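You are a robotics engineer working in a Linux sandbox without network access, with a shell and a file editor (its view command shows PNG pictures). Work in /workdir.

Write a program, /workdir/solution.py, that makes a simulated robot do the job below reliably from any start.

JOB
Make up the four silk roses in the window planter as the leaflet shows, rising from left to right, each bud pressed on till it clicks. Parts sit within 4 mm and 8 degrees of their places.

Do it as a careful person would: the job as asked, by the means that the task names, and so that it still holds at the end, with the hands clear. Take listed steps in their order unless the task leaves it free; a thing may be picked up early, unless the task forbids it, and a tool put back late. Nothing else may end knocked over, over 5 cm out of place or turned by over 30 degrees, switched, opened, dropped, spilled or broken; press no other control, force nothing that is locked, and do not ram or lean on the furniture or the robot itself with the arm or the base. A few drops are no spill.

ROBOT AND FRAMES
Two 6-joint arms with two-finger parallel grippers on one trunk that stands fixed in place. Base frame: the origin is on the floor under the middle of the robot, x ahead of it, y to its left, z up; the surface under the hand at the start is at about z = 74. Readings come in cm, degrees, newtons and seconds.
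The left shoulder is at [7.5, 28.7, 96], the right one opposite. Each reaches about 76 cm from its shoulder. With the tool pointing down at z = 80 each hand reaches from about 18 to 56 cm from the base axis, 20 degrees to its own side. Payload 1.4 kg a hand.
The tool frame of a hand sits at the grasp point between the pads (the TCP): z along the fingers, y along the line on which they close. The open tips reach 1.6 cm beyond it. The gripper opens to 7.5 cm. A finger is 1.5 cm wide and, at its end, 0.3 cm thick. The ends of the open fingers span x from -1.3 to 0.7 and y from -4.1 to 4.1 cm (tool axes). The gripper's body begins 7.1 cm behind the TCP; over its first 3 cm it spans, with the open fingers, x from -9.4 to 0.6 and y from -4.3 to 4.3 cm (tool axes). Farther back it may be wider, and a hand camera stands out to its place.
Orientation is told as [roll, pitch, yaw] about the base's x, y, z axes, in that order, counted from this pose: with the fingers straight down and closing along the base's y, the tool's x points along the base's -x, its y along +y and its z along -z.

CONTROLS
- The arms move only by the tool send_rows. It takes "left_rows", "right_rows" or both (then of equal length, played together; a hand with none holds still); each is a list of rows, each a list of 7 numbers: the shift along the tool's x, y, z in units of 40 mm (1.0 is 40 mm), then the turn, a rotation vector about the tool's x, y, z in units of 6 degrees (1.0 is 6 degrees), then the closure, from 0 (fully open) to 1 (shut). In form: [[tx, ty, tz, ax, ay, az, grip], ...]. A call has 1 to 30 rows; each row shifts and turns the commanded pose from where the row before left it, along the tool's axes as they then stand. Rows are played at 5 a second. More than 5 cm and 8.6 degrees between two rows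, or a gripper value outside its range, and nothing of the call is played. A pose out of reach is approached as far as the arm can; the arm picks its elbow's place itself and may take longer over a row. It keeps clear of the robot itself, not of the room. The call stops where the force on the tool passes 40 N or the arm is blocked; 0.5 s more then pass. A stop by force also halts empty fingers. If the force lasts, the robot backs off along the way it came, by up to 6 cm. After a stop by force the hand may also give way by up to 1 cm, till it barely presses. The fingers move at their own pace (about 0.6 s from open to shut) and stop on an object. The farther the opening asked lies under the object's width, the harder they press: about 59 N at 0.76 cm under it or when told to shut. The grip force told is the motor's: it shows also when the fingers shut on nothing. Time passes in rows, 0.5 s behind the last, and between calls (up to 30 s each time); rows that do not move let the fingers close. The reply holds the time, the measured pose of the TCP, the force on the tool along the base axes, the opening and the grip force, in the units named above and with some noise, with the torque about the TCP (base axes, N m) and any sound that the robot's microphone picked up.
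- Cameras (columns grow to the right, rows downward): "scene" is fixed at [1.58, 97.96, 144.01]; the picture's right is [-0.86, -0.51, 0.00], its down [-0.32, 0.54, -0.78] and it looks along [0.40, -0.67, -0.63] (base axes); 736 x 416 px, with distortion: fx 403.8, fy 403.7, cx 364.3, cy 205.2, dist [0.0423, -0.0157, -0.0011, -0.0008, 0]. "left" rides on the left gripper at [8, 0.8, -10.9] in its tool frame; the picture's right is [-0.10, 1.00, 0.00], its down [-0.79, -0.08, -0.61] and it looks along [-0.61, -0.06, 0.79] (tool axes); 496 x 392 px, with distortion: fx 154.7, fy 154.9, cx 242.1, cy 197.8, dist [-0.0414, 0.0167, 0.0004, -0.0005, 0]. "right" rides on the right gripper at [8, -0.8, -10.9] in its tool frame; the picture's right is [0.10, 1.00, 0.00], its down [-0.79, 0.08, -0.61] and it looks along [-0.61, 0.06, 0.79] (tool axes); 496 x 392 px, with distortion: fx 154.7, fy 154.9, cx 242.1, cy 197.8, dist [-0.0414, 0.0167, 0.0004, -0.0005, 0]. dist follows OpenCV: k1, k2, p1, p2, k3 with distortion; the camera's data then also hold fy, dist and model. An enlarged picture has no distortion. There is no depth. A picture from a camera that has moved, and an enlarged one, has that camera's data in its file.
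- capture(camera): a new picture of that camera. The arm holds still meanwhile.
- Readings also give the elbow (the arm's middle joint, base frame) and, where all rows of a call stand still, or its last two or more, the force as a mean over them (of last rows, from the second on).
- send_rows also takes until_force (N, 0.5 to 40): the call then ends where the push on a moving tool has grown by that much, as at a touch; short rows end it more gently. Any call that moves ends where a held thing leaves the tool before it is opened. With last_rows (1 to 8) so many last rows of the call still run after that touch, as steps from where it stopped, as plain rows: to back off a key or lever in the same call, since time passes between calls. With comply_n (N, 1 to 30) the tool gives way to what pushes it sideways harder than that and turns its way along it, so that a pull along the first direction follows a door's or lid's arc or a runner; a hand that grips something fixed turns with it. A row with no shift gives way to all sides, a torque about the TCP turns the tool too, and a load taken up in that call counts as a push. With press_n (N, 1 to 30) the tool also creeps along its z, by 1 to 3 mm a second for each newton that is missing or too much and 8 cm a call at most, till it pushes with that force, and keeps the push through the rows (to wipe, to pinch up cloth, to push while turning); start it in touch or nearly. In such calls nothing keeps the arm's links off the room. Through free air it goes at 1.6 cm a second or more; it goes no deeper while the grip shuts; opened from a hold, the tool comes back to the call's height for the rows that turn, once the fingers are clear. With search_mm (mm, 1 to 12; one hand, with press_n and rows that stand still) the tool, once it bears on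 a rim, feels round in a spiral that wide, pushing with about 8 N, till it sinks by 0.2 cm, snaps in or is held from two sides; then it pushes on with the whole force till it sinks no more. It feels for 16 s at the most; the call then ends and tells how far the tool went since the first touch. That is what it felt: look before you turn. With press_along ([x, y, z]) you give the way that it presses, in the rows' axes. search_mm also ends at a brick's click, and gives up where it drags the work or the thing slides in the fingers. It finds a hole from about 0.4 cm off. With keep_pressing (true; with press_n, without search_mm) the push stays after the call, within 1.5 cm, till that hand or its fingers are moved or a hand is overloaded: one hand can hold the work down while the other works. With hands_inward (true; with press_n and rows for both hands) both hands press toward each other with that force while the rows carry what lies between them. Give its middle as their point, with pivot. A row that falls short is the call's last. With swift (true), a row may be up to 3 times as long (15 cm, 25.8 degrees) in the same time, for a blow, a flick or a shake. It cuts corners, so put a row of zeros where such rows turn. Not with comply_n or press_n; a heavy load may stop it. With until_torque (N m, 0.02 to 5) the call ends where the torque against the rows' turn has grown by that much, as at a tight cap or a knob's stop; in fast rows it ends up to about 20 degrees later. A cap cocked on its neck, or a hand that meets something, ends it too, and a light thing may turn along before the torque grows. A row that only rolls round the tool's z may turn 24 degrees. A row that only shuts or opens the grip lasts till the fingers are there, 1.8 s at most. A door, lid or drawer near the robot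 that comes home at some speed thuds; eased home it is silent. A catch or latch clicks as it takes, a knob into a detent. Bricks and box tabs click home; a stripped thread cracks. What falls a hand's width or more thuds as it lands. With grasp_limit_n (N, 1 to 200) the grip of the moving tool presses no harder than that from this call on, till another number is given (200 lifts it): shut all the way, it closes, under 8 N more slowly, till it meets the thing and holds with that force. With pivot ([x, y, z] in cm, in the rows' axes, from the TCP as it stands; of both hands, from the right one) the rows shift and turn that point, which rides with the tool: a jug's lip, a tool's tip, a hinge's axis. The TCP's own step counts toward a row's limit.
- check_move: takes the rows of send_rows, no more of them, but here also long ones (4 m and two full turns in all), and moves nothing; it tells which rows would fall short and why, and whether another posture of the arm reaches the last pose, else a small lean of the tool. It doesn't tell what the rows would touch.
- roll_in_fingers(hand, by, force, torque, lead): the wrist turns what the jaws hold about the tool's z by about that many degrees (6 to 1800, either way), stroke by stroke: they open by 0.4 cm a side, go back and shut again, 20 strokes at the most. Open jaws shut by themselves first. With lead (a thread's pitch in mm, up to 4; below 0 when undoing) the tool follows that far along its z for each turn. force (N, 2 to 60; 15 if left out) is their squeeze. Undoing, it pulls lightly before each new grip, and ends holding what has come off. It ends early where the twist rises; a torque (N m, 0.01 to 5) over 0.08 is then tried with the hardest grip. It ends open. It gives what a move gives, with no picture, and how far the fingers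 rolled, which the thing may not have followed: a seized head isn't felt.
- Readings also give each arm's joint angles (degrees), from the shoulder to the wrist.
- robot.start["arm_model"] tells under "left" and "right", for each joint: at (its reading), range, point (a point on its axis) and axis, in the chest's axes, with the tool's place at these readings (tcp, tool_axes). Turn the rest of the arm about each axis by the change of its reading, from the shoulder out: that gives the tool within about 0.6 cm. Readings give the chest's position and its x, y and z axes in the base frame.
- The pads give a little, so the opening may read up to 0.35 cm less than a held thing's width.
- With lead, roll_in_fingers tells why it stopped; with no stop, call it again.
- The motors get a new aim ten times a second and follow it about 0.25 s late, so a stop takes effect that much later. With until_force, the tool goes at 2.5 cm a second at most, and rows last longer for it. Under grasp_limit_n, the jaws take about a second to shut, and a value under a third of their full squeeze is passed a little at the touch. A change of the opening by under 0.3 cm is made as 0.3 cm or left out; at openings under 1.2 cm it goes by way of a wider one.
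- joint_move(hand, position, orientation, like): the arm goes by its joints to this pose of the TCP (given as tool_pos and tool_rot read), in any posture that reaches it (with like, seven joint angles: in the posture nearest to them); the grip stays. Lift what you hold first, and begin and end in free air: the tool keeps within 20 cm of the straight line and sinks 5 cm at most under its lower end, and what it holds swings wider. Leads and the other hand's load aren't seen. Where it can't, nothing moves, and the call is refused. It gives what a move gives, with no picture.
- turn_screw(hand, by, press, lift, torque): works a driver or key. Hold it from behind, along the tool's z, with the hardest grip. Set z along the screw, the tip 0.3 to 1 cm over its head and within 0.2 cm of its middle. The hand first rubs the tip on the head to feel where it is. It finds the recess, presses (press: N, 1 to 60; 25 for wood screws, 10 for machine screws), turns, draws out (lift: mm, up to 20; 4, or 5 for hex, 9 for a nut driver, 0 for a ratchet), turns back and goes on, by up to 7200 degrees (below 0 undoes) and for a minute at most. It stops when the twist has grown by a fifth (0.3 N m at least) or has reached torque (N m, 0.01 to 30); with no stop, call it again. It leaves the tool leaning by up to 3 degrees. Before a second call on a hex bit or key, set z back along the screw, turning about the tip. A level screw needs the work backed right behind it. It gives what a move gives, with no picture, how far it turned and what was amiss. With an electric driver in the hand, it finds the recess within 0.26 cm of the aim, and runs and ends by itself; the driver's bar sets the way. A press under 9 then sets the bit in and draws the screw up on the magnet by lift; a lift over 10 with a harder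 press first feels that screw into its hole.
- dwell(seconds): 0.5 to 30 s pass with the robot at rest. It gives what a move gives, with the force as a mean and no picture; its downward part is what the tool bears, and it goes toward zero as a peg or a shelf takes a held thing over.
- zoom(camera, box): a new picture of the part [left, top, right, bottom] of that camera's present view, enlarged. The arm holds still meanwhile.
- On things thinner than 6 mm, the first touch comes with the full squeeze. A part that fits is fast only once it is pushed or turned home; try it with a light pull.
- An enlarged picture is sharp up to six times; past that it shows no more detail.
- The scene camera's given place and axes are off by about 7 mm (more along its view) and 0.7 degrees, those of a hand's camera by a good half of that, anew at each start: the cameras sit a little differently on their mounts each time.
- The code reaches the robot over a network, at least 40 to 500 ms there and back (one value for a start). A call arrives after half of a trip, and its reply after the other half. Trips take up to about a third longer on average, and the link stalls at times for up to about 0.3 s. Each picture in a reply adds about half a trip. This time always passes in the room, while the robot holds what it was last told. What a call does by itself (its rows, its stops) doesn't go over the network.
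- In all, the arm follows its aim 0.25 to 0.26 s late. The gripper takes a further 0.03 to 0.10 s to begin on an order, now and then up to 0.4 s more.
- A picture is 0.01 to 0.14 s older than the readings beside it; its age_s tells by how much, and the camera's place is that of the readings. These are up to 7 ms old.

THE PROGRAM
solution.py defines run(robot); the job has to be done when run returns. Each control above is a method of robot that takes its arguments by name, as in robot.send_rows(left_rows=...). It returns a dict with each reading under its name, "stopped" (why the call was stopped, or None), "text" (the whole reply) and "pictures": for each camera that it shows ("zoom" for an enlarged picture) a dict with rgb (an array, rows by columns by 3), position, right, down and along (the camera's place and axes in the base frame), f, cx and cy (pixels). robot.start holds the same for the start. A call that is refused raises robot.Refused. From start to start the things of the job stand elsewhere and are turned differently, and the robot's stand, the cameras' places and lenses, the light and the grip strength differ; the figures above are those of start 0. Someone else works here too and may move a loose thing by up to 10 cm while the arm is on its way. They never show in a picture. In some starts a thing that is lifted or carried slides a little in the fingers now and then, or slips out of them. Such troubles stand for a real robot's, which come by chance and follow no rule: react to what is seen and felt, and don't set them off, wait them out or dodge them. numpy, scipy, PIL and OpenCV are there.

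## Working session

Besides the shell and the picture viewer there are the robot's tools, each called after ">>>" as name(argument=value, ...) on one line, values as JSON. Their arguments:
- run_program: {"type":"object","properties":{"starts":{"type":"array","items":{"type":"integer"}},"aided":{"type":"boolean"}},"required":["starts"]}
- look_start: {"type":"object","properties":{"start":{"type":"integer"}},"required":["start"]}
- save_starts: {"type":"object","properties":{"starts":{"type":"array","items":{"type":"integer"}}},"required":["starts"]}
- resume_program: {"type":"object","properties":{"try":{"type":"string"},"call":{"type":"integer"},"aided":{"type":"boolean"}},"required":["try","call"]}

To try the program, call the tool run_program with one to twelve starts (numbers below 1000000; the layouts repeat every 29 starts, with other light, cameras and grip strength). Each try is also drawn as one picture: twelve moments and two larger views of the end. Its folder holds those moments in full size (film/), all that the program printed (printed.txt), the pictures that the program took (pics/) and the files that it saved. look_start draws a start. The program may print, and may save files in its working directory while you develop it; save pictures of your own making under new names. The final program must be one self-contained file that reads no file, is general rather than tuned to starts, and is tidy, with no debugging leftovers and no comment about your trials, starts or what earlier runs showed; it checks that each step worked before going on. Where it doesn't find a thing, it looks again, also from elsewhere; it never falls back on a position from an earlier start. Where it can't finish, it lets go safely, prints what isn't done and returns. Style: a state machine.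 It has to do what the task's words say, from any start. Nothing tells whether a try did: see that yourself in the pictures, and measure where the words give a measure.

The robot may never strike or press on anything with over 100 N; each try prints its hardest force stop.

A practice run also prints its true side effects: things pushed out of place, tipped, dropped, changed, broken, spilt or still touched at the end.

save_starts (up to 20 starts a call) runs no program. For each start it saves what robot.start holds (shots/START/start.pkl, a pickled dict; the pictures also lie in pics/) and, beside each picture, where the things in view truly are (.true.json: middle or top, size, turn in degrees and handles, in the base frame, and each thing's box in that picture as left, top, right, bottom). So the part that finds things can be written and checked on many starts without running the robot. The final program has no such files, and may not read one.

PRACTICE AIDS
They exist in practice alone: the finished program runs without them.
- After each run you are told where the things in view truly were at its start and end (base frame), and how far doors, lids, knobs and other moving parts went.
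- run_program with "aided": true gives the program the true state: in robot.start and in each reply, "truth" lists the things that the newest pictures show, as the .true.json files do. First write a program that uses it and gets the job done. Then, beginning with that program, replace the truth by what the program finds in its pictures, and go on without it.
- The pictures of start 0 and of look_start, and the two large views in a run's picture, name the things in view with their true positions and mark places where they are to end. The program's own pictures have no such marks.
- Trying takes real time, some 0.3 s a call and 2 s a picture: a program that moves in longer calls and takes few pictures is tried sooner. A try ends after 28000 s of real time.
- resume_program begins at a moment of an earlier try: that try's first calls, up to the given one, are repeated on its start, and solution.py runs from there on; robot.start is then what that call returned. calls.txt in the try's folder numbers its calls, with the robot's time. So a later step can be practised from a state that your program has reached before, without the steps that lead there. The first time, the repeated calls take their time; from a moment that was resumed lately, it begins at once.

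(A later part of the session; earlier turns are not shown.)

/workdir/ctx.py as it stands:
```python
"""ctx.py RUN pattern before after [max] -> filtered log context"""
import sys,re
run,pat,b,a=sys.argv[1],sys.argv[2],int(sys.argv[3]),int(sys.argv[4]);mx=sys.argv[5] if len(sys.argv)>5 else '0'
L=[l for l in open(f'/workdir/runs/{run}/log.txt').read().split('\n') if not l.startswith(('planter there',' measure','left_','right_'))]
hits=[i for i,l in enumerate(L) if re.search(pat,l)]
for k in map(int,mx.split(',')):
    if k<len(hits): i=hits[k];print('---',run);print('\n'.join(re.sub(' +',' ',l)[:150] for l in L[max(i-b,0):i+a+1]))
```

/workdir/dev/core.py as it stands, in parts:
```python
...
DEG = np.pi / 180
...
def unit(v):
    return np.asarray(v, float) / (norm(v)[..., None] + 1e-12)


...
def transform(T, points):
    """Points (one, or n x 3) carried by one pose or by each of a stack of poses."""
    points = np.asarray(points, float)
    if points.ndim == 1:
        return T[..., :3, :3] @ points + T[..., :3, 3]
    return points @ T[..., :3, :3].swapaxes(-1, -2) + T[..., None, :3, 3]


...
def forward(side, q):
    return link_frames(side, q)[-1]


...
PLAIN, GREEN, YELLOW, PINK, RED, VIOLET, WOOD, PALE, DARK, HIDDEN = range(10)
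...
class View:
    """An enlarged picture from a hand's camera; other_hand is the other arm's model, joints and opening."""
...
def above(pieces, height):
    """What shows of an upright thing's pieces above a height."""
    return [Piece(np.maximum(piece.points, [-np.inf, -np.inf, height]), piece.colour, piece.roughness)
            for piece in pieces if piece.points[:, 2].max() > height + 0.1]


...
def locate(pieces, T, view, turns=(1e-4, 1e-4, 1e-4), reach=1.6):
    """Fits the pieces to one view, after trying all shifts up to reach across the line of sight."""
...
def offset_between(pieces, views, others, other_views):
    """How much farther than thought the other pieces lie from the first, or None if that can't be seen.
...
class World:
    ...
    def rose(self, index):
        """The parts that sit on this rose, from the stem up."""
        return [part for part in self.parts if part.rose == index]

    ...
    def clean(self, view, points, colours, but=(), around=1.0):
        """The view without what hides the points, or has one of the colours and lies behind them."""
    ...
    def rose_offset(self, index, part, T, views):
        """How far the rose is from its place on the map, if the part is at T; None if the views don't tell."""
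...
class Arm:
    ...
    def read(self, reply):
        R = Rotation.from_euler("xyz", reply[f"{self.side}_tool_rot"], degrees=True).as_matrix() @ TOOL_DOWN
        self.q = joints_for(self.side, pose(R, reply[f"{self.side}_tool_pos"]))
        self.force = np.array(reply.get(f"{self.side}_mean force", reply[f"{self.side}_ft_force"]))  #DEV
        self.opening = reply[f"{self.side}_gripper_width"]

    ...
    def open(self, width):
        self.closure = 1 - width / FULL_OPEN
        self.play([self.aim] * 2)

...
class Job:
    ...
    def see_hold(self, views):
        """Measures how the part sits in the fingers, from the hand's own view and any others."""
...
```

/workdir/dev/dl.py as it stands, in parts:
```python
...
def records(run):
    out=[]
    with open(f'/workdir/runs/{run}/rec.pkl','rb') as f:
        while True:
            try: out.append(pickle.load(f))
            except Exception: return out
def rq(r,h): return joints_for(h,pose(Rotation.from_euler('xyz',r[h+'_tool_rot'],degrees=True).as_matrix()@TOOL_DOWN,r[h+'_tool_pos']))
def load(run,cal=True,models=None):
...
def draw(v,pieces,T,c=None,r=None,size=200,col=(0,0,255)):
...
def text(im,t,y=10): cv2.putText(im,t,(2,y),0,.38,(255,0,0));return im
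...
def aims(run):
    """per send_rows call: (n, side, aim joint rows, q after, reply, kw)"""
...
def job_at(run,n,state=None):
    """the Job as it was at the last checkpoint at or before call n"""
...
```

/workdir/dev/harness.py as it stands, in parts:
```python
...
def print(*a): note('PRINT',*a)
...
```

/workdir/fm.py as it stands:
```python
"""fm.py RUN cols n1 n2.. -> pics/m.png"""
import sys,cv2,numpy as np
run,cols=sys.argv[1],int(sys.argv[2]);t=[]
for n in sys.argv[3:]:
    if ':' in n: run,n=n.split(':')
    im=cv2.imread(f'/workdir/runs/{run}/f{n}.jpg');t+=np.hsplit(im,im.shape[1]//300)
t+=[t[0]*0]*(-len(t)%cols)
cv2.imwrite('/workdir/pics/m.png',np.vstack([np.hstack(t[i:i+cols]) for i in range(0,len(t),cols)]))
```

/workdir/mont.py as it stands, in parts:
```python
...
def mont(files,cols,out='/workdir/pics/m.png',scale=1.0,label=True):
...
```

```bash
cd /workdir && python fm.py 014_start4 4 421 422 423 424 431 432 433 434 468 469 470 471 478 479 480 481
```

```text
(no output)
```

View /workdir/pics/m.png

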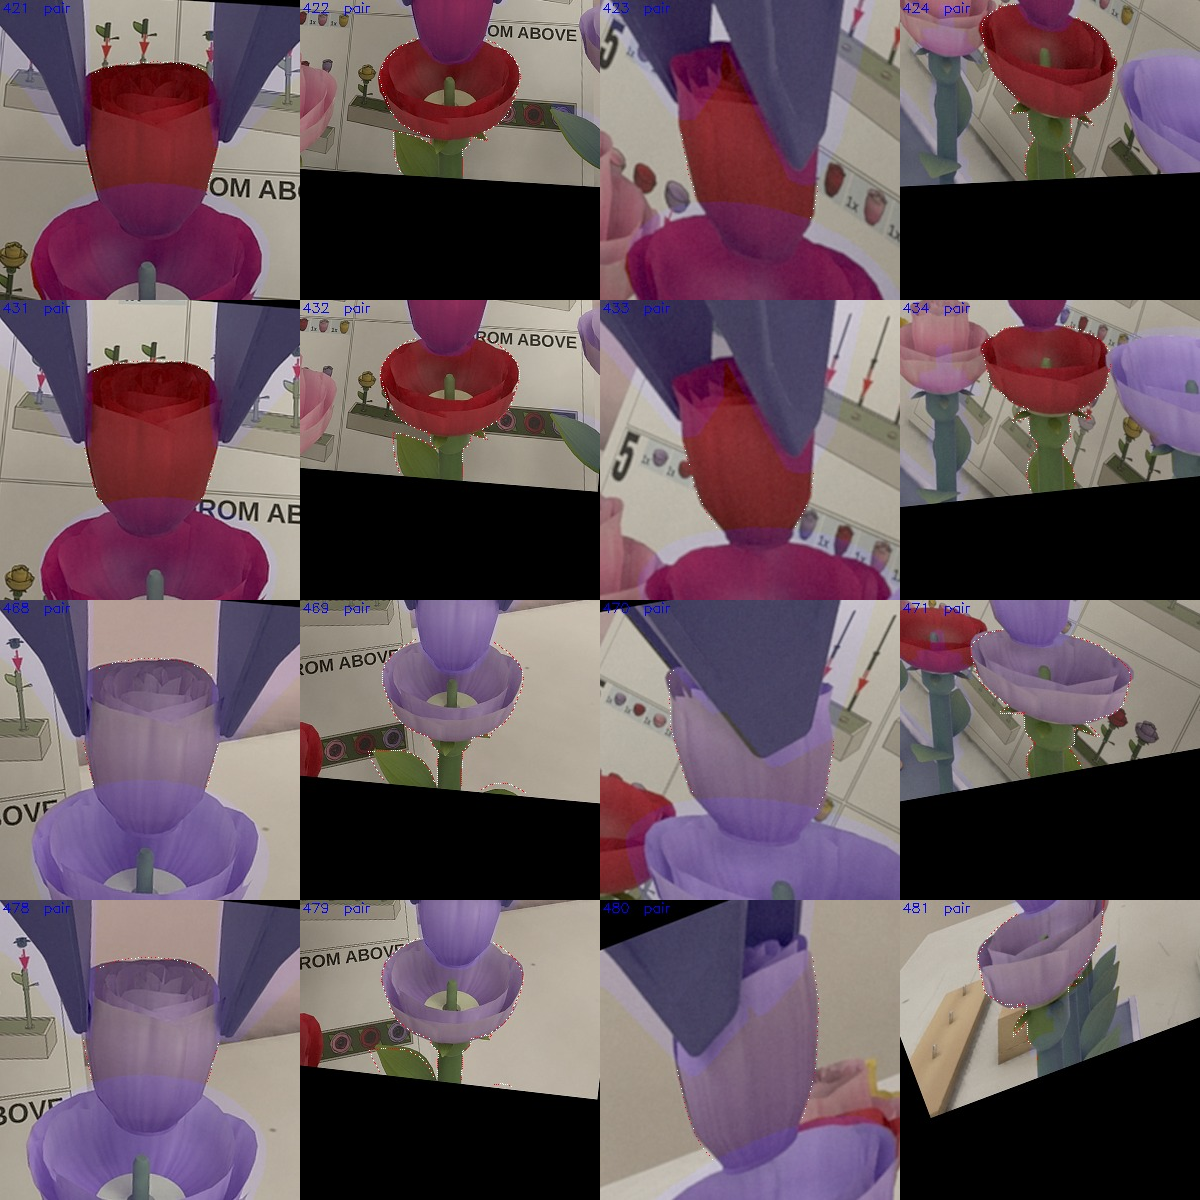

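```bash
cd /workdir && cat > dev/st_thread.py <<'E'
import sys,re,glob,numpy as np
np.set_printoptions(precision=2,suppress=True,linewidth=200)
def nums(s): return np.array([float(x) for x in re.findall(r'-?\d+\.\d*',s)])
rows={}
for f in sorted(glob.glob(f'/workdir/runs/{sys.argv[1]}*/log.txt')):
    L=open(f).read().split('\n');kind=None
    for i,l in enumerate(L):
        if l.startswith('choose'): kind=l.split('[')[0].split()[-1]
        if l.startswith('== THREAD'):
            j=i+1;T=[]
            while not L[j].startswith(('==','END')): T.append(L[j]);j+=1
            t=[nums(x) for x in T if x.startswith('thread')]
            p=nums(L[i-1])
            if t: rows.setdefault(kind,[]).append((f.split('/')[-2],l.split()[3],p,t[0][1:4],t[-1][0],t[-1][1:4],sum('tremble' in x for x in T),any('caught' in x for x in T)))
for k,R in rows.items():
    free=np.array([r[3] for r in R if r[3][2]<0.35])
    print(k,len(R),'caught',sum(r[-1] for r in R),'touched first',sum(r[3][2]>0.35 for r in R),'free: mean',free.mean(0),'sd',free.std(0),'poise sd',np.std([r[2] for r in R],0))
    if k in sys.argv[2:]:
        for r in R: print('  ',*r)
E
python dev/st_thread.py 014 bud stem
```

```text
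stem 25 caught 1 touched first 2 free: mean [ 0.01 -0.01  0.06] sd [0.06 0.05 0.13] poise sd [0.06 0.05 0.03]
   014_start0 103 [-0.   -0.01 -0.02] [-0.01  0.07 -0.05] -3.9 [0.02 0.12 0.28] 0 False
   014_start0 133 [ 0.04 -0.02 -0.02] [ 0.   -0.03  0.06] -3.9 [ 0.08 -0.02  0.07] 0 False
   014_start0 160 [-0.05 -0.01  0.01] [-0.02 -0.03  0.05] -3.9 [0.01 0.01 0.06] 0 False
   014_start0 190 [-0.02 -0.04  0.01] [-0.06 -0.03  0.01] -3.9 [-0.01  0.02  0.18] 0 False
   014_start1 104 [-0.01 -0.1   0.05] [0.49 0.03 0.56] -1.3 [0.77 0.14 1.14] 2 True
   014_start1 122 [ 0.    0.04 -0.03] [-0.01  0.   -0.09] -3.9 [-0.01  0.07  0.21] 0 False
   014_start1 153 [-0.09  0.03  0.01] [-0.01 -0.03 -0.11] -3.9 [ 0.03 -0.03  0.2 ] 0 False
   014_start1 184 [ 0.    0.09 -0.07] [ 0.09 -0.1   0.33] -3.9 [ 0.25 -0.1   0.12] 1 False
   014_start1 214 [-0.05 -0.    0.09] [-0.05  0.02 -0.08] -3.9 [0.03 0.05 0.33] 0 False
   014_start3 101 [0.01 0.07 0.01] [0.14 0.07 0.43] -3.9 [0.06 0.1  0.26] 0 False
   014_start3 129 [ 0.03 -0.02  0.  ] [-0.02 -0.02  0.09] -3.9 [0.04 0.08 0.12] 0 False
   014_start3 157 [ 0.08 -0.02  0.  ] [0.11 0.01 0.22] -3.9 [0.03 0.   0.08] 0 False
   014_start3 186 [-0.09 -0.03 -0.03] [-0.06 -0.02 -0.07] -3.9 [-0.02 -0.01  0.07] 0 False
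   014_start4 102 [-0.01 -0.08  0.03] [ 0.   -0.    0.01] -3.9 [-0.01 -0.    0.2 ] 0 False
   014_start4 130 [-0.01  0.03 -0.03] [ 0.11 -0.09  0.19] -3.9 [0.02 0.03 0.08] 1 False
   014_start4 160 [ 0.14 -0.03 -0.02] [0.03 0.05 0.1 ] -3.9 [0.05 0.04 0.04] 0 False
   014_start4 190 [ 0.    0.03 -0.02] [ 0.01  0.01 -0.04] -3.9 [-0.03 -0.01  0.11] 0 False
   014_start6 101 [-0.01 -0.02 -0.  ] [-0.05  0.12  0.01] -3.9 [0.05 0.11 0.13] 0 False
   014_start6 131 [0.05 0.05 0.03] [ 0.13 -0.    0.27] -3.9 [0.18 0.18 0.08] 0 False
   014_start6 159 [-0.02  0.03  0.02] [-0.06 -0.06  0.06] -3.9 [-0.06  0.03  0.16] 0 False
   014_start6 191 [-0.2   0.01  0.04] [ 0.07 -0.09  0.34] -3.9 [ 0.02 -0.01  0.13] 0 False
   014_start8 103 [-0.07 -0.07 -0.05] [-0. -0.  0.] -3.9 [ 0.01 -0.06  0.  ] 0 False
   014_start8 134 [-0.02 -0.04 -0.  ] [-0.03  0.02  0.  ] -3.9 [-0.05 -0.07  0.12] 0 False
   014_start8 161 [-0.02 -0.05  0.03] [0.01 0.02 0.11] -3.9 [-0.03  0.03  0.12] 0 False
   014_start8 188 [-0.04  0.07 -0.01] [0.   0.03 0.07] -3.9 [ 0.07  0.1  -0.06] 0 False
sprig 24 caught 0 touched first 0 free: mean [ 0.06 -0.01  0.05] sd [0.06 0.05 0.09] poise sd [0.07 0.05 0.08]
calyx 22 caught 0 touched first 1 free: mean [0.05 0.01 0.06] sd [0.06 0.07 0.1 ] poise sd [0.06 0.05 0.08]
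ring 16 caught 0 touched first 0 free: mean [ 0.01  0.01 -0.  ] sd [0.04 0.06 0.16] poise sd [0.07 0.03 0.09]
bud 30 caught 11 touched first 11 free: mean [ 0.03 -0.    0.04] sd [0.07 0.04 0.15] poise sd [0.06 0.06 0.12]
   014_start0 658 [ 0.04 -0.02  0.02] [ 0.07 -0.03  0.08] -1.3 [ 0.26 -0.04  0.27] 0 False
   014_start0 688 [-0.    0.04 -0.04] [ 0.67 -0.07  0.97] -1.3 [0.78 0.   1.5 ] 2 True
   014_start0 705 [-0.03 -0.   -0.03] [ 0.79 -0.16  0.94] -1.3 [ 0.89 -0.18  1.49] 2 True
   014_start0 724 [-0.06 -0.06 -0.05] [-0.05 -0.02  0.13] -1.3 [ 0.21 -0.18  0.32] 0 False
   014_start0 756 [-0.02 -0.02  0.07] [0.01 0.03 0.18] -1.3 [ 0.27 -0.09  0.36] 0 False
   014_start0 828 [ 0.06 -0.03  0.03] [0.03 0.   0.09] -1.3 [0.24 0.05 0.34] 0 False
   014_start1 690 [-0.11 -0.1  -0.12] [0.55 0.13 0.89] -1.3 [0.64 0.25 1.43] 2 True
   014_start1 708 [-0.   -0.02  0.03] [-0.    0.02  0.13] -1.3 [0.07 0.14 0.7 ] 0 False
   014_start1 747 [ 0.02 -0.01  0.07] [-0.05 -0.11 -0.27] -1.3 [0.02 0.05 0.28] 0 False
   014_start1 767 [ 0.03 -0.    0.03] [ 0.06  0.04 -0.06] -1.3 [0.05 0.07 0.24] 0 False
   014_start1 789 [ 0.02 -0.07 -0.37] [0.02 0.04 0.08] -1.3 [0.09 0.12 0.25] 0 False
   014_start1 885 [-0.05  0.03  0.12] [ 0.09 -0.03  0.11] -1.3 [ 0.13 -0.03  0.32] 0 False
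   014_start1 918 [-0.07  0.08  0.01] [ 0.03 -0.02  0.3 ] -1.3 [ 0.17 -0.06  0.4 ] 0 False
   014_start1 956 [-0.   -0.02 -0.01] [ 0.79 -0.22  1.05] -0.7 [ 0.79 -0.22  1.05] 1 True
   014_start1 978 [-0.13  0.04 -0.15] [ 0.65 -0.03  1.06] -0.7 [ 0.65 -0.03  1.06] 1 True
   014_start1 998 [-0.01 -0.05 -0.01] [0.   0.02 0.11] -1.3 [0.16 0.03 0.4 ] 0 False
   014_start4 619 [0.06 0.09 0.1 ] [-0.01 -0.01 -0.04] -1.3 [0.28 0.06 0.29] 0 False
   014_start4 651 [ 0.02 -0.07 -0.05] [ 0.1  -0.06 -0.1 ] -1.3 [ 0.32 -0.04  0.26] 0 False
   014_start4 682 [-0.04  0.01  0.05] [ 0.59 -0.22  0.96] -1.3 [ 0.77 -0.15  1.48] 2 True
   014_start4 701 [0.1  0.02 0.05] [ 0.42 -0.2   1.  ] -0.7 [ 0.42 -0.2   1.  ] 1 True
   014_start4 718 [0.03 0.08 0.28] [ 0.43 -0.16  0.93] -1.3 [ 0.5  -0.28  1.46] 2 True
   014_start4 753 [-0.01 -0.09  0.01] [ 0.53 -0.33  0.98] -1.3 [ 0.77 -0.35  1.54] 2 True
   014_start4 772 [ 0.   -0.14 -0.04] [ 0.38 -0.21  0.95] -1.3 [ 0.64 -0.3   1.54] 2 True
   014_start4 791 [-0.08  0.07 -0.23] [ 0.01 -0.05 -0.21] -1.3 [ 0.22 -0.21  0.24] 0 False
   014_start4 824 [0.14 0.03 0.  ] [ 0.18 -0.03 -0.2 ] -1.3 [ 0.4  -0.12  0.31] 0 False
   014_start6 700 [-0.06 -0.04  0.1 ] [-0.14  0.01  0.02] -1.3 [0.15 0.   0.31] 0 False
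   014_start6 734 [-0.01  0.01  0.03] [0.78 0.05 0.9 ] -1.3 [ 0.84 -0.01  1.44] 2 True
   014_start6 752 [-0.02 -0.02 -0.03] [0.05 0.05 0.09] -1.3 [0.26 0.06 0.61] 0 False
   014_start6 805 [-0.12  0.09 -0.12] [0.08 0.07 0.15] -1.3 [0.32 0.05 0.33] 0 False
   014_start6 841 [-0.06 -0.05 -0.14] [ 0.12 -0.    0.17] -1.3 [ 0.26 -0.09  0.35] 0 False
```

```bash
cd /workdir && cat src/20_view.py; sed -n 70,120p dev/dl.py
```

```text
# ---------------------------------------------------------------------------------------------
# Pictures
# ---------------------------------------------------------------------------------------------

FULL_OPEN = 7.5
# Sections through a finger: tool z, its x from and to, its thickness. First all that it fills,
# then its tip as the hand's camera sees it.
FINGER_SECTIONS = [(1.6, -0.55, 0.58, 0.33), (-0.8, -2.7, 0.58, 1.1), (-2.9, -5.0, 0.58, 2.5),
                   (-4.6, -9.3, 0.58, 4.0), (-7.0, -9.3, 0.58, 4.0)]
TIP_SECTIONS = [(1.6, -0.47, 0.55, 0.27), (-0.85, -2.48, 0.55, 0.76), (-2.9, -5.0, 0.55, 1.54)]
PLAIN, GREEN, YELLOW, PINK, RED, VIOLET, WOOD, PALE, DARK, HIDDEN = range(10)
# Hue from and to (degrees), saturation from and to, once the table has been made grey.
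COLOUR_RANGES = {WOOD: (18, 40, 0.24, 0.62), PALE: (50, 76, 0.14, 0.42), YELLOW: (39, 58, 0.42, 1.01),
                 GREEN: (72, 160, 0.2, 1.01), PINK: (-50, -11, 0.22, 1.01), RED: (-11, 10, 0.5, 1.01),
                 VIOLET: (-130, -60, 0.17, 1.01)}


def finger_pieces(opening, sections):
    pieces = []
    for sign in (-1, 1):
        cuts = [[(x, sign * (opening / 2 + y), z) for x in (x0, x1) for y in (0, thick)]
                for z, x0, x1, thick in sections]
        pieces += [np.array(a + b) for a, b in zip(cuts, cuts[1:])]
    return pieces


def gripper_pieces(opening):
    """The fingers and the gripper's body as convex pieces in the tool frame."""
    return [corners([-9.4, -5.0, -9.0], [0.6, 5.0, -6.3]), corners([-7.4, -3.0, -15.0], [-1.4, 3.0, -9.0]),
            *finger_pieces(opening, FINGER_SECTIONS)]


def camera_pose(picture):
    u, _, v = np.linalg.svd(np.array([picture["right"], picture["down"], picture["along"]]).T)
    return pose(u @ v, picture["position"])


class View:
    """An enlarged picture from a hand's camera; other_hand is the other arm's model, joints and opening."""

    def __init__(self, model, picture, opening, other_hand):
        self.model, self.opening, self.other_hand = model, opening, other_hand
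        self.rgb = np.ascontiguousarray(picture["rgb"], np.uint8)
        self.f, self.centre = picture["f"], np.array([picture["cx"], picture["cy"]])
        self.K = np.array([[self.f, 0, self.centre[0]], [0, self.f, self.centre[1]], [0, 0, 1]])
        self.size = np.array(self.rgb.shape[1::-1])
        self.q = joints_for(model.side, camera_pose(picture) @ inverse(CAMERA_MOUNT[model.side]))
        self.refresh()

    def refresh(self):
        """Works out the camera's pose and each pixel's colour class from the arm's present model."""
        self.T = self.model.camera(self.q)
        self.eye, self.tool = self.T[:3, 3], self.model.tool(self.q)
        balanced = cv2.GaussianBlur(self.rgb.astype(np.float32), (0, 0), 0.8) / self.model.white.astype(np.float32)
        hue, saturation, value = cv2.split(cv2.cvtColor(balanced, cv2.COLOR_RGB2HSV))
        hue = (hue + 180) % 360 - 180
        self.labels = np.zeros(hue.shape, np.uint8)
        for colour, (h0, h1, s0, s1) in COLOUR_RANGES.items():
            self.labels[(hue >= h0) & (hue < h1) & (saturation >= s0) & (saturation < s1)] = colour
        self.labels[(hue >= 26) & (hue < 40) & (saturation >= 0.62)] = YELLOW
        self.labels[saturation * value < 6] = PLAIN
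        model, q, opening = self.other_hand
        hands = ((self.tool, self.opening), (model.tool(q), opening))
        self.hide([transform(T, piece) for T, width in hands for piece in gripper_pieces(width)])

    def hide(self, pieces, spare=()):
        margin = 2 * int(self.f / 250) + 3
        covered = cv2.dilate(self.silhouette(pieces), np.ones((margin, margin))) > 0
        if spare:
            covered &= cv2.dilate(np.isin(self.labels, spare).astype(np.uint8), np.ones((15, 15))) == 0
        self.labels = np.where(covered, HIDDEN, self.labels)

    def without(self, pieces, spare=()):
        """A copy in which nothing counts that lies before or behind the convex pieces, but the spared colours."""
        view = copy.copy(self)
        view.hide(pieces, spare)
        return view

    def with_brass(self):
        """A copy in which all shades of brass count as yellow."""
        view = copy.copy(self)
        view.labels = np.where(self.labels == WOOD, YELLOW, self.labels)
        return view

    def thickened(self, colour, pixels):
        """A copy in which the colour reaches so many pixels farther."""
        view = copy.copy(self)
        near = cv2.distanceTransform((self.labels != colour).astype(np.uint8), cv2.DIST_L2, 3) < pixels + 0.4
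        view.labels = np.where(near, colour, self.labels)
        return view

    def project(self, points):
        """Pixels of points; those behind the camera come out far off the picture."""
        local = (points - self.eye) @ self.T[:3, :3]
        return local[..., :2] / np.maximum(local[..., 2:], 0.05) * self.f + self.centre

    def depth(self, points):
        return (points - self.eye) @ self.T[:3, 2]

    def rays(self, pixels):
        flat = (np.asarray(pixels, float) - self.centre) / self.f
        return unit(np.concatenate([flat, np.ones(flat.shape[:-1] + (1,))], -1) @ self.T[:3, :3].T)

    def on_level(self, pixels, z):
        rays = self.rays(pixels)
        return self.eye + rays * (z - self.eye[2]) / np.minimum(rays[..., 2:], -1e-3)

    def contains(self, pixels, margin=0):
        inside = (pixels >= margin) & (pixels <= self.size - 1 - margin)
        return inside[..., 0] & inside[..., 1]

    def lookup(self, image, pixels, outside):
        inside = self.contains(pixels)
        spots = (pixels * inside[..., None] + 0.5).astype(int)
        return np.where(inside, image[spots[..., 1], spots[..., 0]], outside)

    def label_at(self, points):
        return self.lookup(self.labels, self.project(points), HIDDEN)

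    def silhouette(self, pieces):
        mask = np.zeros(self.size[::-1], np.uint8)
        for piece in pieces:
            if self.depth(piece).max() > 1:
                pixels = np.rint(np.clip(self.project(piece), -2e4, 2e4) * 8).astype(np.int32)
                cv2.fillConvexPoly(mask, cv2.convexHull(pixels), 1, shift=3)
        return mask


            for row in kw.get(h+'_rows',[]):
                row=np.array(row);T[h]=T[h]@pose(rot(row[3:6]*6*DEG),row[:3]*4);A.append(joints_for(h,T[h]))
            if A: out.append((n,h,np.array(A),rq(r,h),r,kw))
    return out
def job_at(run,n,state=None):
    """the Job as it was at the last checkpoint at or before call n"""
    import core
    g=dict(core.__dict__);src=open('/workdir/dev/harness.py').read();exec(src,g)
    f=open(f'/workdir/runs/{run}/states.pkl','rb');hit=None
    while True:
        try: r=pickle.load(f)
        except EOFError: break
        if r[0]<=n and state in (None,r[1]): hit=r
    return g['_thaw'](hit[2],None)
def views_of(run,job):
    n0=pickle.load(open(f'/workdir/runs/{run}/states.pkl','rb'))[0]
    return {v.n+n0:v for v in load(run,models={a.side:a.model for a in job.arms})[1]}
```

```bash
cd /workdir && cat >> dev/dl.py <<'E'
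_RC={}
def view_at(run,n,job):
    if run not in _RC: _RC.clear();_RC[run]=records(run)
    R=_RC[run];n-=pickle.load(open(f'/workdir/runs/{run}/states.pkl','rb'))[0]
    models={a.side:a.model for a in job.arms};name,kw,r=R[n];last=next(x[2] for x in R[n::-1] if 'left_tool_pos' in x[2])
    h=kw['camera'];o='left' if h=='right' else 'right'
    return View(models[h],r['pictures']['zoom'],last[h+'_gripper_width'],(models[o],rq(last,o),last[o+'_gripper_width']))
def threads(run,kinds):
    L=open(f'/workdir/runs/{run}/log.txt').read().split('\n');out=[]
    for i,l in enumerate(L):
        if l.startswith('choose'): kind=l.split('[')[0].split()[-1]
        if l.startswith('== THREAD') and kind in kinds:
            j=i+1;T=[]
            while not L[j].startswith(('==','END')): T.append(L[j]);j+=1
            out.append((int(l.split()[3]),any('caught' in x for x in T)))
    return out
E
cat > dev/t_tip.py <<'E'
from dl import *
import core
ims=[]
for s in (0,1,4,6):
    run=f'014_start{s}'
    for n,caught in threads(run,['bud']):
        job=job_at(run,n,'AIM');arm,part,w=job.arm,job.part,job.world
        view_at.__globals__['_RC'].get(run) or view_at(run,n-1 if 0 else 2,job)
        R=view_at.__globals__['_RC'][run];z=[k for k in range(n-8,n+1) if R[k][0]=='zoom'][-2:]
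        views=[view_at(run,k,job) for k in z];arm.q=views[0].q
        job.see_hold(views)
        old=w.rose_offset(job.rose,part,arm.held,views)
        mouth=w.mouth(job.rose)[:3,3];stem=w.rose(job.rose)[0]
        pieces=part.shape.pieces(part.colour,arm.held)
        pv=[w.clean(v,transform(arm.held,part.shape.marrow),[part.colour],[part]) for v in views]
        tip=above(stem.shape.pieces(GREEN,stem.T),mouth[2]-0.7)
        fits=[locate(tip,np.eye(4),v) for v in views]
        new=offset_between(pieces,pv,tip,views)
        dip=np.arcsin(-unit(mouth-views[1].eye)[2])/DEG
        print(s,n,'CAUGHT' if caught else '      ',old,new,None if new is None else (new-old)[:2],[round(f.agreement,2) for f in fits],[f.sought.round(1) for f in fits],int(dip))
        ims+=[text(draw(v,tip,f.T,r=1.2,size=110),f'{s} {n}') for v,f in zip(views,fits)]
mont(ims,12)
E
cd dev && python t_tip.py
```

```text
Traceback (most recent call last):
  File "/workdir/dev/t_tip.py", line 8, in <module>
    view_at.__globals__['_RC'].get(run) or view_at(run,n-1 if 0 else 2,job)
                                           ~~~~~~~^^^^^^^^^^^^^^^^^^^^^^^^^
  File "/workdir/dev/dl.py", line 92, in view_at
    h=kw['camera'];o='left' if h=='right' else 'right'
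      ~~^^^^^^^^^^
KeyError: 'camera'
```

View /workdir/pics/m.png

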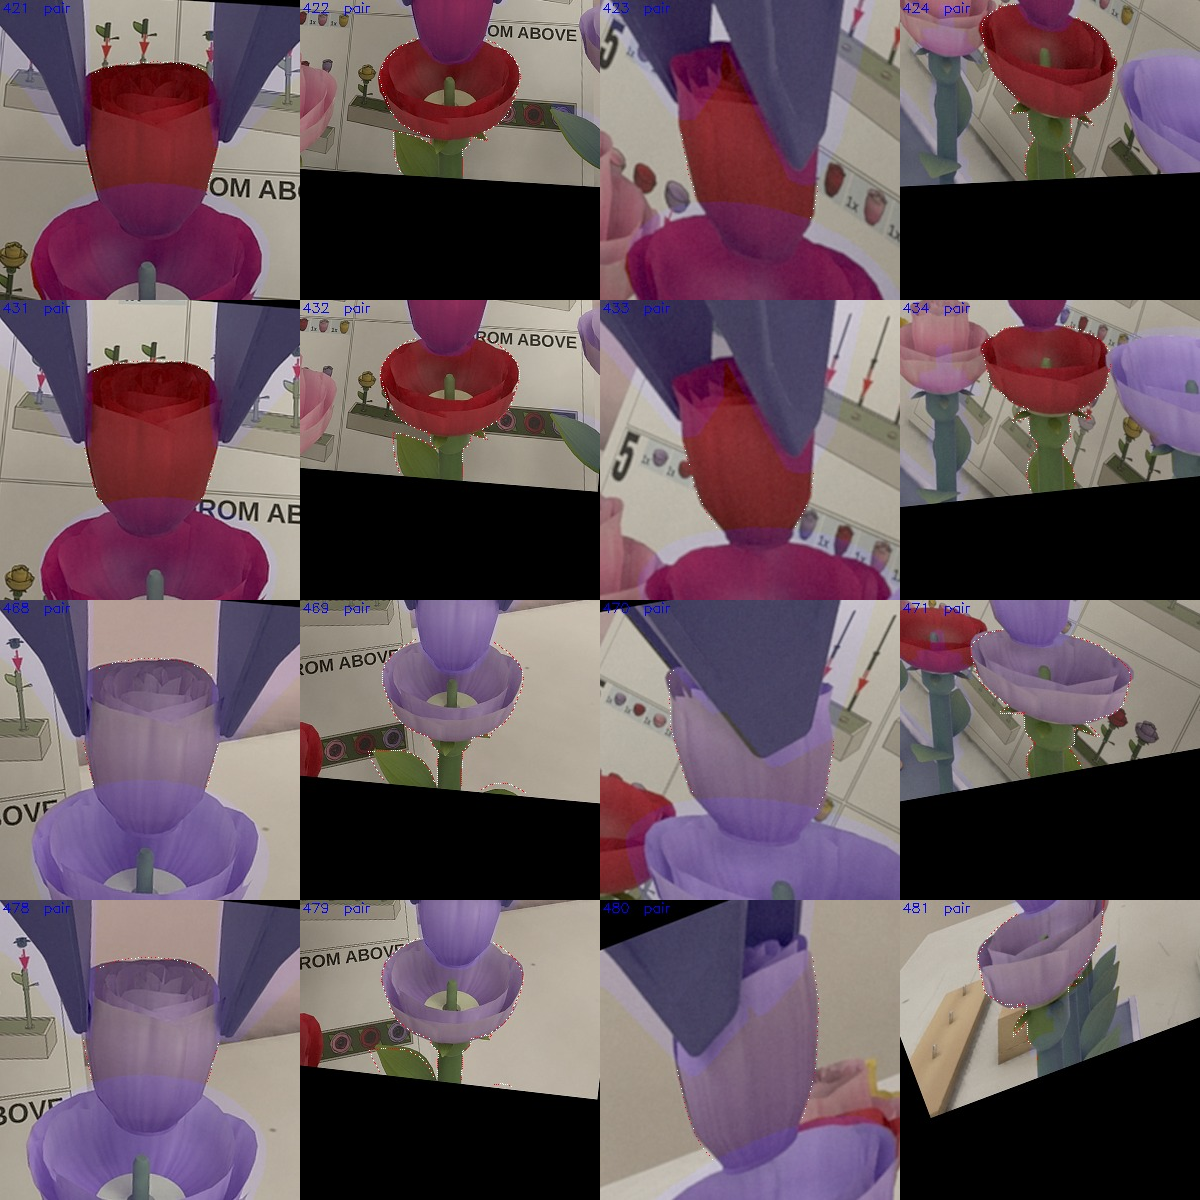

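```bash
cd /workdir && cat >> dev/dl.py <<'E'
def recs(run):
    if run not in _RC: _RC.clear();_RC[run]=records(run)
    return _RC[run]
def last_views(run,n,job,k=2):
    R=recs(run);n0=pickle.load(open(f'/workdir/runs/{run}/states.pkl','rb'))[0]
    return [view_at(run,i,job) for i in [i for i in range(max(n-12,n0+1),n+1) if R[i-n0][0]=='zoom'][-k:]]
E
cd dev && python - <<'E'
s=open('t_tip.py').read()
a=s.index("        view_at.__globals__['_RC'].get");b=s.index("arm.q=views[0].q")
s=s[:a]+"        views=last_views(run,n,job);"+s[b:]
open('t_tip.py','w').write(s)
E
python t_tip.py
```

```text
0 658        [ 0.03  0.09 -0.31] [0.01 0.07 0.04] [-0.03 -0.02] [np.float64(0.62), np.float64(0.55)] [array([2.1]), array([2.3])] 24
0 688 CAUGHT [-0.07  0.19 -0.22] None None [np.float64(0.72), np.float64(0.39)] [array([2.]), array([2.2])] 13
0 705 CAUGHT [-0.04  0.13 -0.24] None None [np.float64(0.64), np.float64(0.25)] [array([2.]), array([2.3])] 17
0 724        [ 0.05  0.17 -0.22] None None [np.float64(0.37), np.float64(0.78)] [array([2.1]), array([2.3])] 29
0 756        [ 0.12  0.   -0.35] None None [np.float64(0.68), np.float64(0.37)] [array([2.]), array([2.3])] 14
0 828        [ 0.05  0.06 -0.38] None None [np.float64(0.64), np.float64(0.54)] [array([2.]), array([2.2])] 23
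1 690 CAUGHT [ 0.01  0.14 -0.12] None None [np.float64(0.68), np.float64(0.22)] [array([2.]), array([2.3])] 27
1 708        [ 0.18  0.14 -0.11] [0.13 0.15 0.08] [-0.06  0.  ] [np.float64(0.71), np.float64(0.75)] [array([2.]), array([2.2])] 30
1 747        [ 0.31  0.42 -0.13] None None [np.float64(0.4), np.float64(0.49)] [array([2.2]), array([2.4])] 17
1 767        [ 0.46  0.43 -0.16] None None [np.float64(0.38), np.float64(0.34)] [array([2.2]), array([2.4])] 16
1 789        [ 0.65  0.42 -0.25] [ 0.93  1.37 -1.79] [0.28 0.95] [np.float64(0.43), np.float64(0.58)] [array([2.2]), array([2.5])] 17
1 885        [ 0.21  0.1  -0.21] [0.12 0.08 0.09] [-0.09 -0.03] [np.float64(0.68), np.float64(0.5)] [array([2.]), array([2.2])] 25
1 918        [ 0.2   0.13 -0.19] None None [np.float64(0.68), np.float64(0.26)] [array([2.]), array([2.5])] 20
1 956 CAUGHT [ 0.57  0.35 -0.47] None None [np.float64(0.26), np.float64(0.16)] [array([2.1]), array([2.2])] 16
1 978 CAUGHT [ 0.5   0.23 -0.48] None None [np.float64(0.24), np.float64(0.64)] [array([2.1]), array([2.])] 26
1 998        [ 0.58 -0.54 -0.25] None None [np.float64(0.51), np.float64(0.31)] [array([2.2]), array([2.3])] 23
4 619        [ 0.13  0.08 -0.38] None None [np.float64(0.68), np.float64(0.43)] [array([2.]), array([2.2])] 15
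4 651        [ 0.16 -0.02 -0.34] None None [np.float64(0.63), np.float64(0.09)] [array([2.]), array([2.3])] 16
4 682 CAUGHT [ 0.14  0.09 -0.25] [0.04 0.1  0.08] [-0.1   0.01] [np.float64(0.69), np.float64(0.77)] [array([2.1]), array([2.3])] 26
4 701 CAUGHT [ 0.35  0.07 -0.31] None None [np.float64(0.71), np.float64(0.35)] [array([2.]), array([2.1])] 22
4 718 CAUGHT [ 0.4   0.09 -0.3 ] None None [np.float64(0.58), np.float64(0.33)] [array([2.]), array([2.4])] 16
4 753 CAUGHT [ 0.22  0.12 -0.27] None None [np.float64(0.66), np.float64(0.13)] [array([2.]), array([2.2])] 15
4 772 CAUGHT [ 0.65 -0.15 -0.28] [ 0.61 -0.11 -0.09] [-0.04  0.03] [np.float64(0.69), np.float64(0.54)] [array([2.]), array([2.1])] 26
4 791        [ 0.21  0.08 -0.21] None None [np.float64(0.63), np.float64(0.25)] [array([2.]), array([2.5])] 17
4 824        [ 0.11  0.15 -0.3 ] None None [np.float64(0.49), np.float64(0.24)] [array([2.]), array([2.3])] 18
6 700        [-0.07  0.05 -0.13] [-0.11  0.05  0.03] [-0.04 -0.01] [np.float64(0.62), np.float64(0.78)] [array([2.]), array([2.3])] 28
6 734 CAUGHT [-0.15 -0.01 -0.1 ] None None [np.float64(0.73), np.float64(0.45)] [array([2.]), array([2.3])] 21
6 752        [ 0.14 -0.02  0.03] None None [np.float64(0.77), np.float64(0.4)] [array([2.]), array([2.2])] 26
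6 805        [ 0.01  0.06 -0.21] None None [np.float64(0.22), np.float64(0.4)] [array([2.2]), array([2.2])] 21
6 841        [ 0.22 -0.13 -0.39] None None [np.float64(0.62), np.float64(0.44)] [array([2.]), array([2.2])] 23
```

View /workdir/pics/m.png

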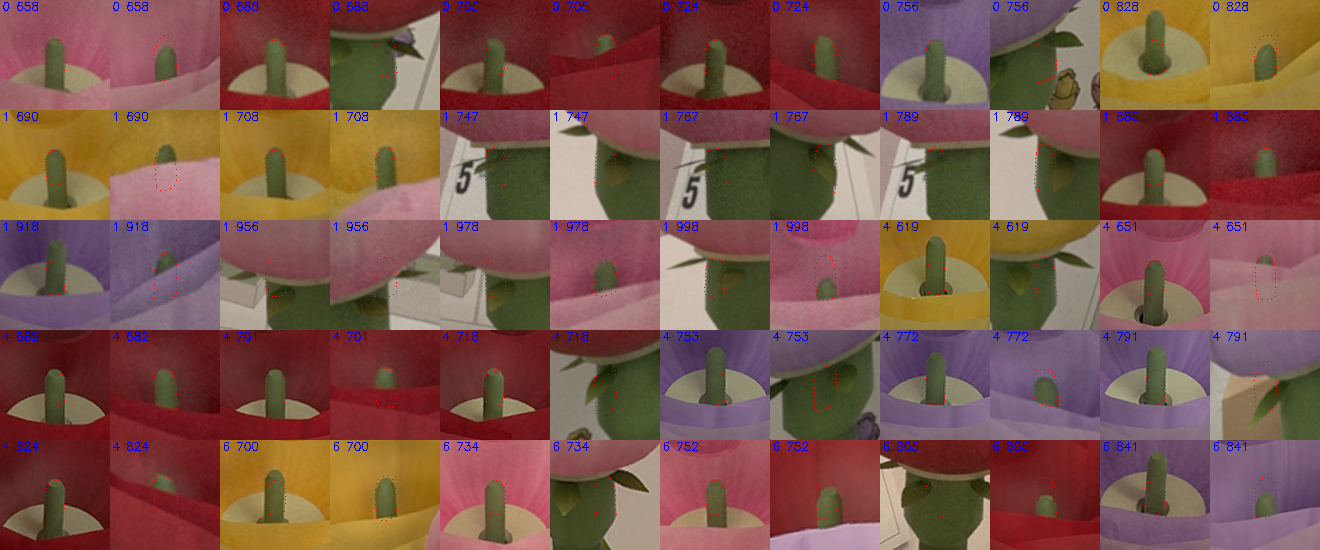

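```bash
cd /workdir && python ctx.py 014_start1 "PRINT press" 9 0 0,1 | grep -v pair; grep -B5 -A1 SOUND runs/014_start1/log.txt | grep -E "press|SOUND" | tail -7;  grep -A1 SOUND runs/014*/log.txt | grep press | cut -c1-100; python - <<'E'
import sys;sys.path.insert(0,'dev')
from dl import *
for n,h,A,q,r,kw in aims('014_start1'):
    if 748<=n<=752: print(n,h,(A[-1]-q)/DEG,(forward(h,A[-1])-forward(h,q))[:3,3],r['right_ft_force'])
E
grep -E "^(choose|carry)" runs/014_start1/log.txt | sed 's/  */ /g' | cut -c1-120
```

```text
--- 014_start1
poise [ 0.05 -0.01 -0.09]
poise [ 0.02 -0.01 0.07]
== THREAD call 747 t 1596 cpu 101 done 17
thread -0.70 [-0.05 -0.11 -0.27] [ 0.1 -0.4 1.3]
thread -1.30 [0.02 0.05 0.28] [-0.5 -0.1 1.8]
== PRESS call 749 t 1599 cpu 101 done 17
press 6 [-0.23 0.18 -0.41] [1.5 2.3 6.8] 3.04
press 9 [-0.47 0.21 -0.81] [-1.8 -4.1 10.6] 3.04
STOP time: 1605.3
PRINT press: the right arm was stopped: stopped in row 4 (right hand): the arm was blocked; the commanded pose is now the measured one
--- 014_start1
aim off [0.38 0.5 0.08] 0.76
poise [ 0.03 -0. 0.03]
== THREAD call 767 t 1638 cpu 103 done 17
thread -0.70 [ 0.06 0.04 -0.06] [2.5 4.6 1.4]
thread -1.30 [0.05 0.07 0.24] [-0.2 0.6 1.6]
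== PRESS call 769 t 1641 cpu 103 done 17
press 6 [-0.13 0.14 -0.45] [0.4 1.2 7. ] 3.04
press 9 [-0.36 0.24 -0.85] [-1.6 -2.9 9.4] 3.04
STOP time: 1647.6
PRINT press: the right arm was stopped: stopped in row 4 (right hand): the arm was blocked; the commanded pose is now the measured one
press 18 [-0.67  0.1  -0.57] [-0.6  0.4 18.1] 3.04
press 6 [-0.07  0.12 -0.14] [-1.7 -0.1  6. ] 2.97
press 9 [-0.08  0.1  -0.22] [1.1 1.3 9.3] 2.97
press 12 [-0.14  0.19 -0.35] [-0.1 -0.8 12.3] 2.97
press 15 [-0.18  0.18 -0.46] [ 0.  -0.6 15.8] 2.97
SOUND heard: snap
press 18 [-0.26  0.2  -0.6 ] [-0.4  0.2 18.8] 2.97
runs/014_start0/log.txt-press 15 [-0.28  0.1  -0.63] [-1.3 -0.2 16.6] 2.98
runs/014_start0/log.txt-press 15 [-0.48  0.05 -0.51] [-2.2  0.9 16.1] 2.98
runs/014_start0/log.txt-press 15 [-0.36  0.09 -0.51] [-2.3  0.8 15.6] 3.00
runs/014_start0/log.txt-press 15 [-0.4  -0.08 -0.37] [ 0.  -0.6 14.5] 2.98
runs/014_start1/log.txt-press 15 [-1.03 -0.24 -0.52] [-0.1  0.2 15.9] 2.97
runs/014_start1/log.txt-press 15 [-0.49  0.07 -0.49] [-1.8  0.1 16.4] 3.01
runs/014_start1/log.txt-press 18 [-0.67  0.1  -0.57] [-0.6  0.4 18.1] 3.04
runs/014_start1/log.txt-press 18 [-0.26  0.2  -0.6 ] [-0.4  0.2 18.8] 2.97
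runs/014_start4/log.txt-press 15 [-0.27  0.32 -0.73] [ 0.3  1.4 17.4] 2.98
runs/014_start4/log.txt-press 15 [-0.25  0.01 -0.76] [ 0.5  0.7 17. ] 2.98
runs/014_start4/log.txt-press 15 [-0.35 -0.49 -0.9 ] [ 0.7 -1.1 17.2] 3.01
runs/014_start4/log.txt-press 15 [-0.24  0.05 -0.73] [-1.   0.5 17.5] 3.03
runs/014_start6/log.txt-press 15 [-0.53 -0.29 -0.47] [-1.7  0.  17.2] 2.98
runs/014_start6/log.txt-press 18 [-0.74 -0.56 -0.66] [ 1.3 -0.4 20.1] 3.02
runs/014_start6/log.txt-press 15 [-0.1   0.03 -0.58] [-0.6  0.1 16.5] 2.96
runs/014_start6/log.txt-press 15 [-0.04  0.16 -0.42] [-1.1  0.7 16. ] 3.00
748 right [-0.07  0.76  0.78 -1.08 -0.07  0.15] [ 0.02 -0.09 -1.12] [0.1, -0.4, 1.3]
749 right [-0.07  0.99  0.85 -0.43 -0.11  0.11] [-0.03 -0.19 -1.65] [-0.5, -0.1, 1.8]
750 right [-0.08  3.35  2.29  7.72 -0.52  0.14] [-0.97 -2.01 -8.1 ] [1.5, 2.3, 6.8]
751 right [-0.22  4.7   3.31 11.   -1.08 -0.04] [ -1.52  -3.31 -11.3 ] [-1.8, -4.1, 10.6]
752 right [ 0.03  6.66  3.26 17.96 -1.83  0.47] [ -2.7   -4.68 -15.51] [-2.9, -5.5, 1.1]
choose short stem [55.77 50.32 81.19] tilt 0.31 left 0.40
carry True [46.56 35.68 75.45] [0. 0. 1.] [ 7.78 19.13 111.69 19.73 -1.95 -6.78]
carry True [46.56 35.68 75.45] [0. 0. 1.] [ 7.72 17.25 114.84 16.04 -1.93 -6.45]
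choose middle stem [55.37 59.63 82.03] tilt 1.53 left 0.59
carry True [45.95 27.7 75.45] [0. 0. 1.] [ 3.5 12.35 119.17 15.53 23.07 29.77]
choose tall stem [56.29 45.95 83.13] tilt 0.53 left 0.44
carry True [45.33 19.73 75.45] [0. 0. 1.] [-14.66 14.8 107.76 28. -0.9 -5.5 ]
choose tallest stem [55.59 55.07 84.05] tilt 0.91 left 0.56
carry True [44.72 11.75 75.45] [0. 0. 1.] [-25.25 9.85 114.42 15.07 -0.18 -3.5 ]
choose leaf sprig [55.29 34.44 75.88] tilt 0.00 left 0.31
choose leaf sprig [24.46 53.31 76.01] tilt 0.00 left 0.37
choose leaf sprig [36.03 71.2 75.94] tilt 0.00 left 0.39
carry True [46.56 35.68 81.45] [0. 0. 1.] [ 13.8 21.86 110.06 23.76 22.69 39.11]
choose leaf sprig [55.35 34.57 75.85] tilt 0.00 left 0.42
carry True [45.95 27.7 83.45] [0. 0. 1.] [ -7.24 16.32 113.97 22.65 -15.38 -32.14]
choose leaf sprig [32.57 54.56 75.11] tilt 103.48 left 11.42
choose leaf sprig [32.06 54.3 75.32] tilt 71.30 left 4.83
carry True [45.33 19.73 85.45] [0. 0. 1.] [ -4.95 6.07 148.3 -38.69 26.5 10.96]
choose leaf sprig [50.91 48.19 74.73] tilt 103.41 left 55.55
carry False [27.89 16.85 75.43] [-0.3 -0.93 -0.22] [-31.77 17.69 141.67 13.88 19.69 73.31]
choose leaf sprig [27.25 15.22 74.95] tilt 102.21 left 10.56
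carry True [44.72 11.75 87.45] [0. 0. 1.] [-13.48 16.3 152.52 -69.16 31.41 4.29]
choose calyx [24.85 5.29 74.91] tilt 0.00 left 1.59
carry True [46.56 35.68 85.45] [0. 0. 1.] [ 8.73 22.17 102.77 33.79 3.05 5.49]
carry True [46.56 35.68 85.45] [0. 0. 1.] [ 8.73 22.17 102.77 33.79 3.05 5.49]
choose calyx [36.51 13.39 74.83] tilt 0.00 left 2.78
carry True [45.95 27.7 87.45] [0. 0. 1.] [ -3.53 11.46 115.27 21.63 -1.88 -6.35]
choose calyx [45.81 2.88 74.74] tilt 0.00 left 2.82
carry True [45.33 19.73 89.45] [0. 0. 1.] [-14.73 11.61 109.57 26.19 -1.17 -4.63]
choose calyx [34.07 46.43 74.79] tilt 48.84 left 6.08
carry True [44.72 11.75 91.45] [0. 0. 1.] [-24.88 9.06 110.17 23.18 -2.22 -18.55]
choose yellow petal ring [57.81 -3.9 75.05] tilt 0.00 left 0.59
carry True [46.56 35.68 87.05] [0. 0. 1.] [ -0.33 14.51 113.61 21.41 -29.4 -43.2 ]
choose pink petal ring [ 47.92 -18.95 75.18] tilt 0.00 left 0.99
carry True [45.95 27.7 89.05] [0. 0. 1.] [ 4.48 8.36 116.05 21.6 24.88 30.34]
choose red petal ring [61.13 17.33 75.08] tilt 0.00 left 0.54
carry True [45.33 19.73 91.05] [0. 0. 1.] [-14.71 11.15 106.11 32.22 -1.28 -6.42]
choose violet petal ring [67.11 -9.67 75.04] tilt 0.00 right 0.96
carry True [44.72 11.75 93.05] [0. 0. 1.] [47.9 37.95 64.64 32.56 -0.46 -1.88]
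choose yellow bud [38.57 -0.09 75.89] tilt 0.00 left 3.06
carry True [46.56 35.68 87.65] [0. 0. 1.] [ 1.58 18.87 99.3 42.49 -26.04 -58.21]
carry True [46.56 35.68 87.65] [0. 0. 1.] [ 2.56 13.52 107.83 30.96 -21.51 -44.7 ]
choose pink bud [ 40.86 -17.86 75.44] tilt 88.48 right 8.41
carry True [45.95 27.7 89.65] [0. 0. 1.] [ 64.37 58.47 56.6 -10. 37.64 11.86]
carry True [45.95 27.7 89.65] [0. 0. 1.] [ 65.21 57.84 63.87 -23.77 39.84 6.92]
carry True [45.95 27.7 89.65] [0. 0. 1.] [ 65.15 57.38 64.44 -23.61 39.71 7.71]
carry False [ 44.45 -12.21 75.56] [0.31 0.95 0. ] [ 37.94 56.73 70.49 50.38 15.39 -34.85]
choose red bud [30.91 10.1 76.28] tilt 166.84 right 12.73
choose red bud [30.94 9.77 75.68] tilt 88.85 left 8.23
carry False [27.29 10.5 74. ] [0. 0. 1.] [-62.36 52.12 97.03 59.95 -24.43 36.87]
choose red bud [27.27 10.08 76.06] tilt 0.00 left 3.17
carry True [45.33 19.73 91.65] [0. 0. 1.] [-16.25 8.36 104.88 33.91 -7.7 -16.74]
choose violet bud [25.39 -8.97 75.88] tilt 0.00 left 3.10
carry True [44.72 11.75 93.65] [0. 0. 1.] [-23.27 12.03 95.61 39.23 7.23 8.55]
choose pink bud [ 45.35 -10.69 74.73] tilt 87.43 left 10.57
carry True [45.95 27.7 89.65] [0. 0. 1.] [-15.37 -1.33 135.91 -9. -33.37 -24.13]
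carry True [45.95 27.7 89.65] [0. 0. 1.] [-11.33 -1.33 131.36 -0.24 -24.84 -26.32]
carry True [45.95 27.7 89.65] [0. 0. 1.] [ 14.64 18.34 103.47 41.44 55.03 63.58]
```

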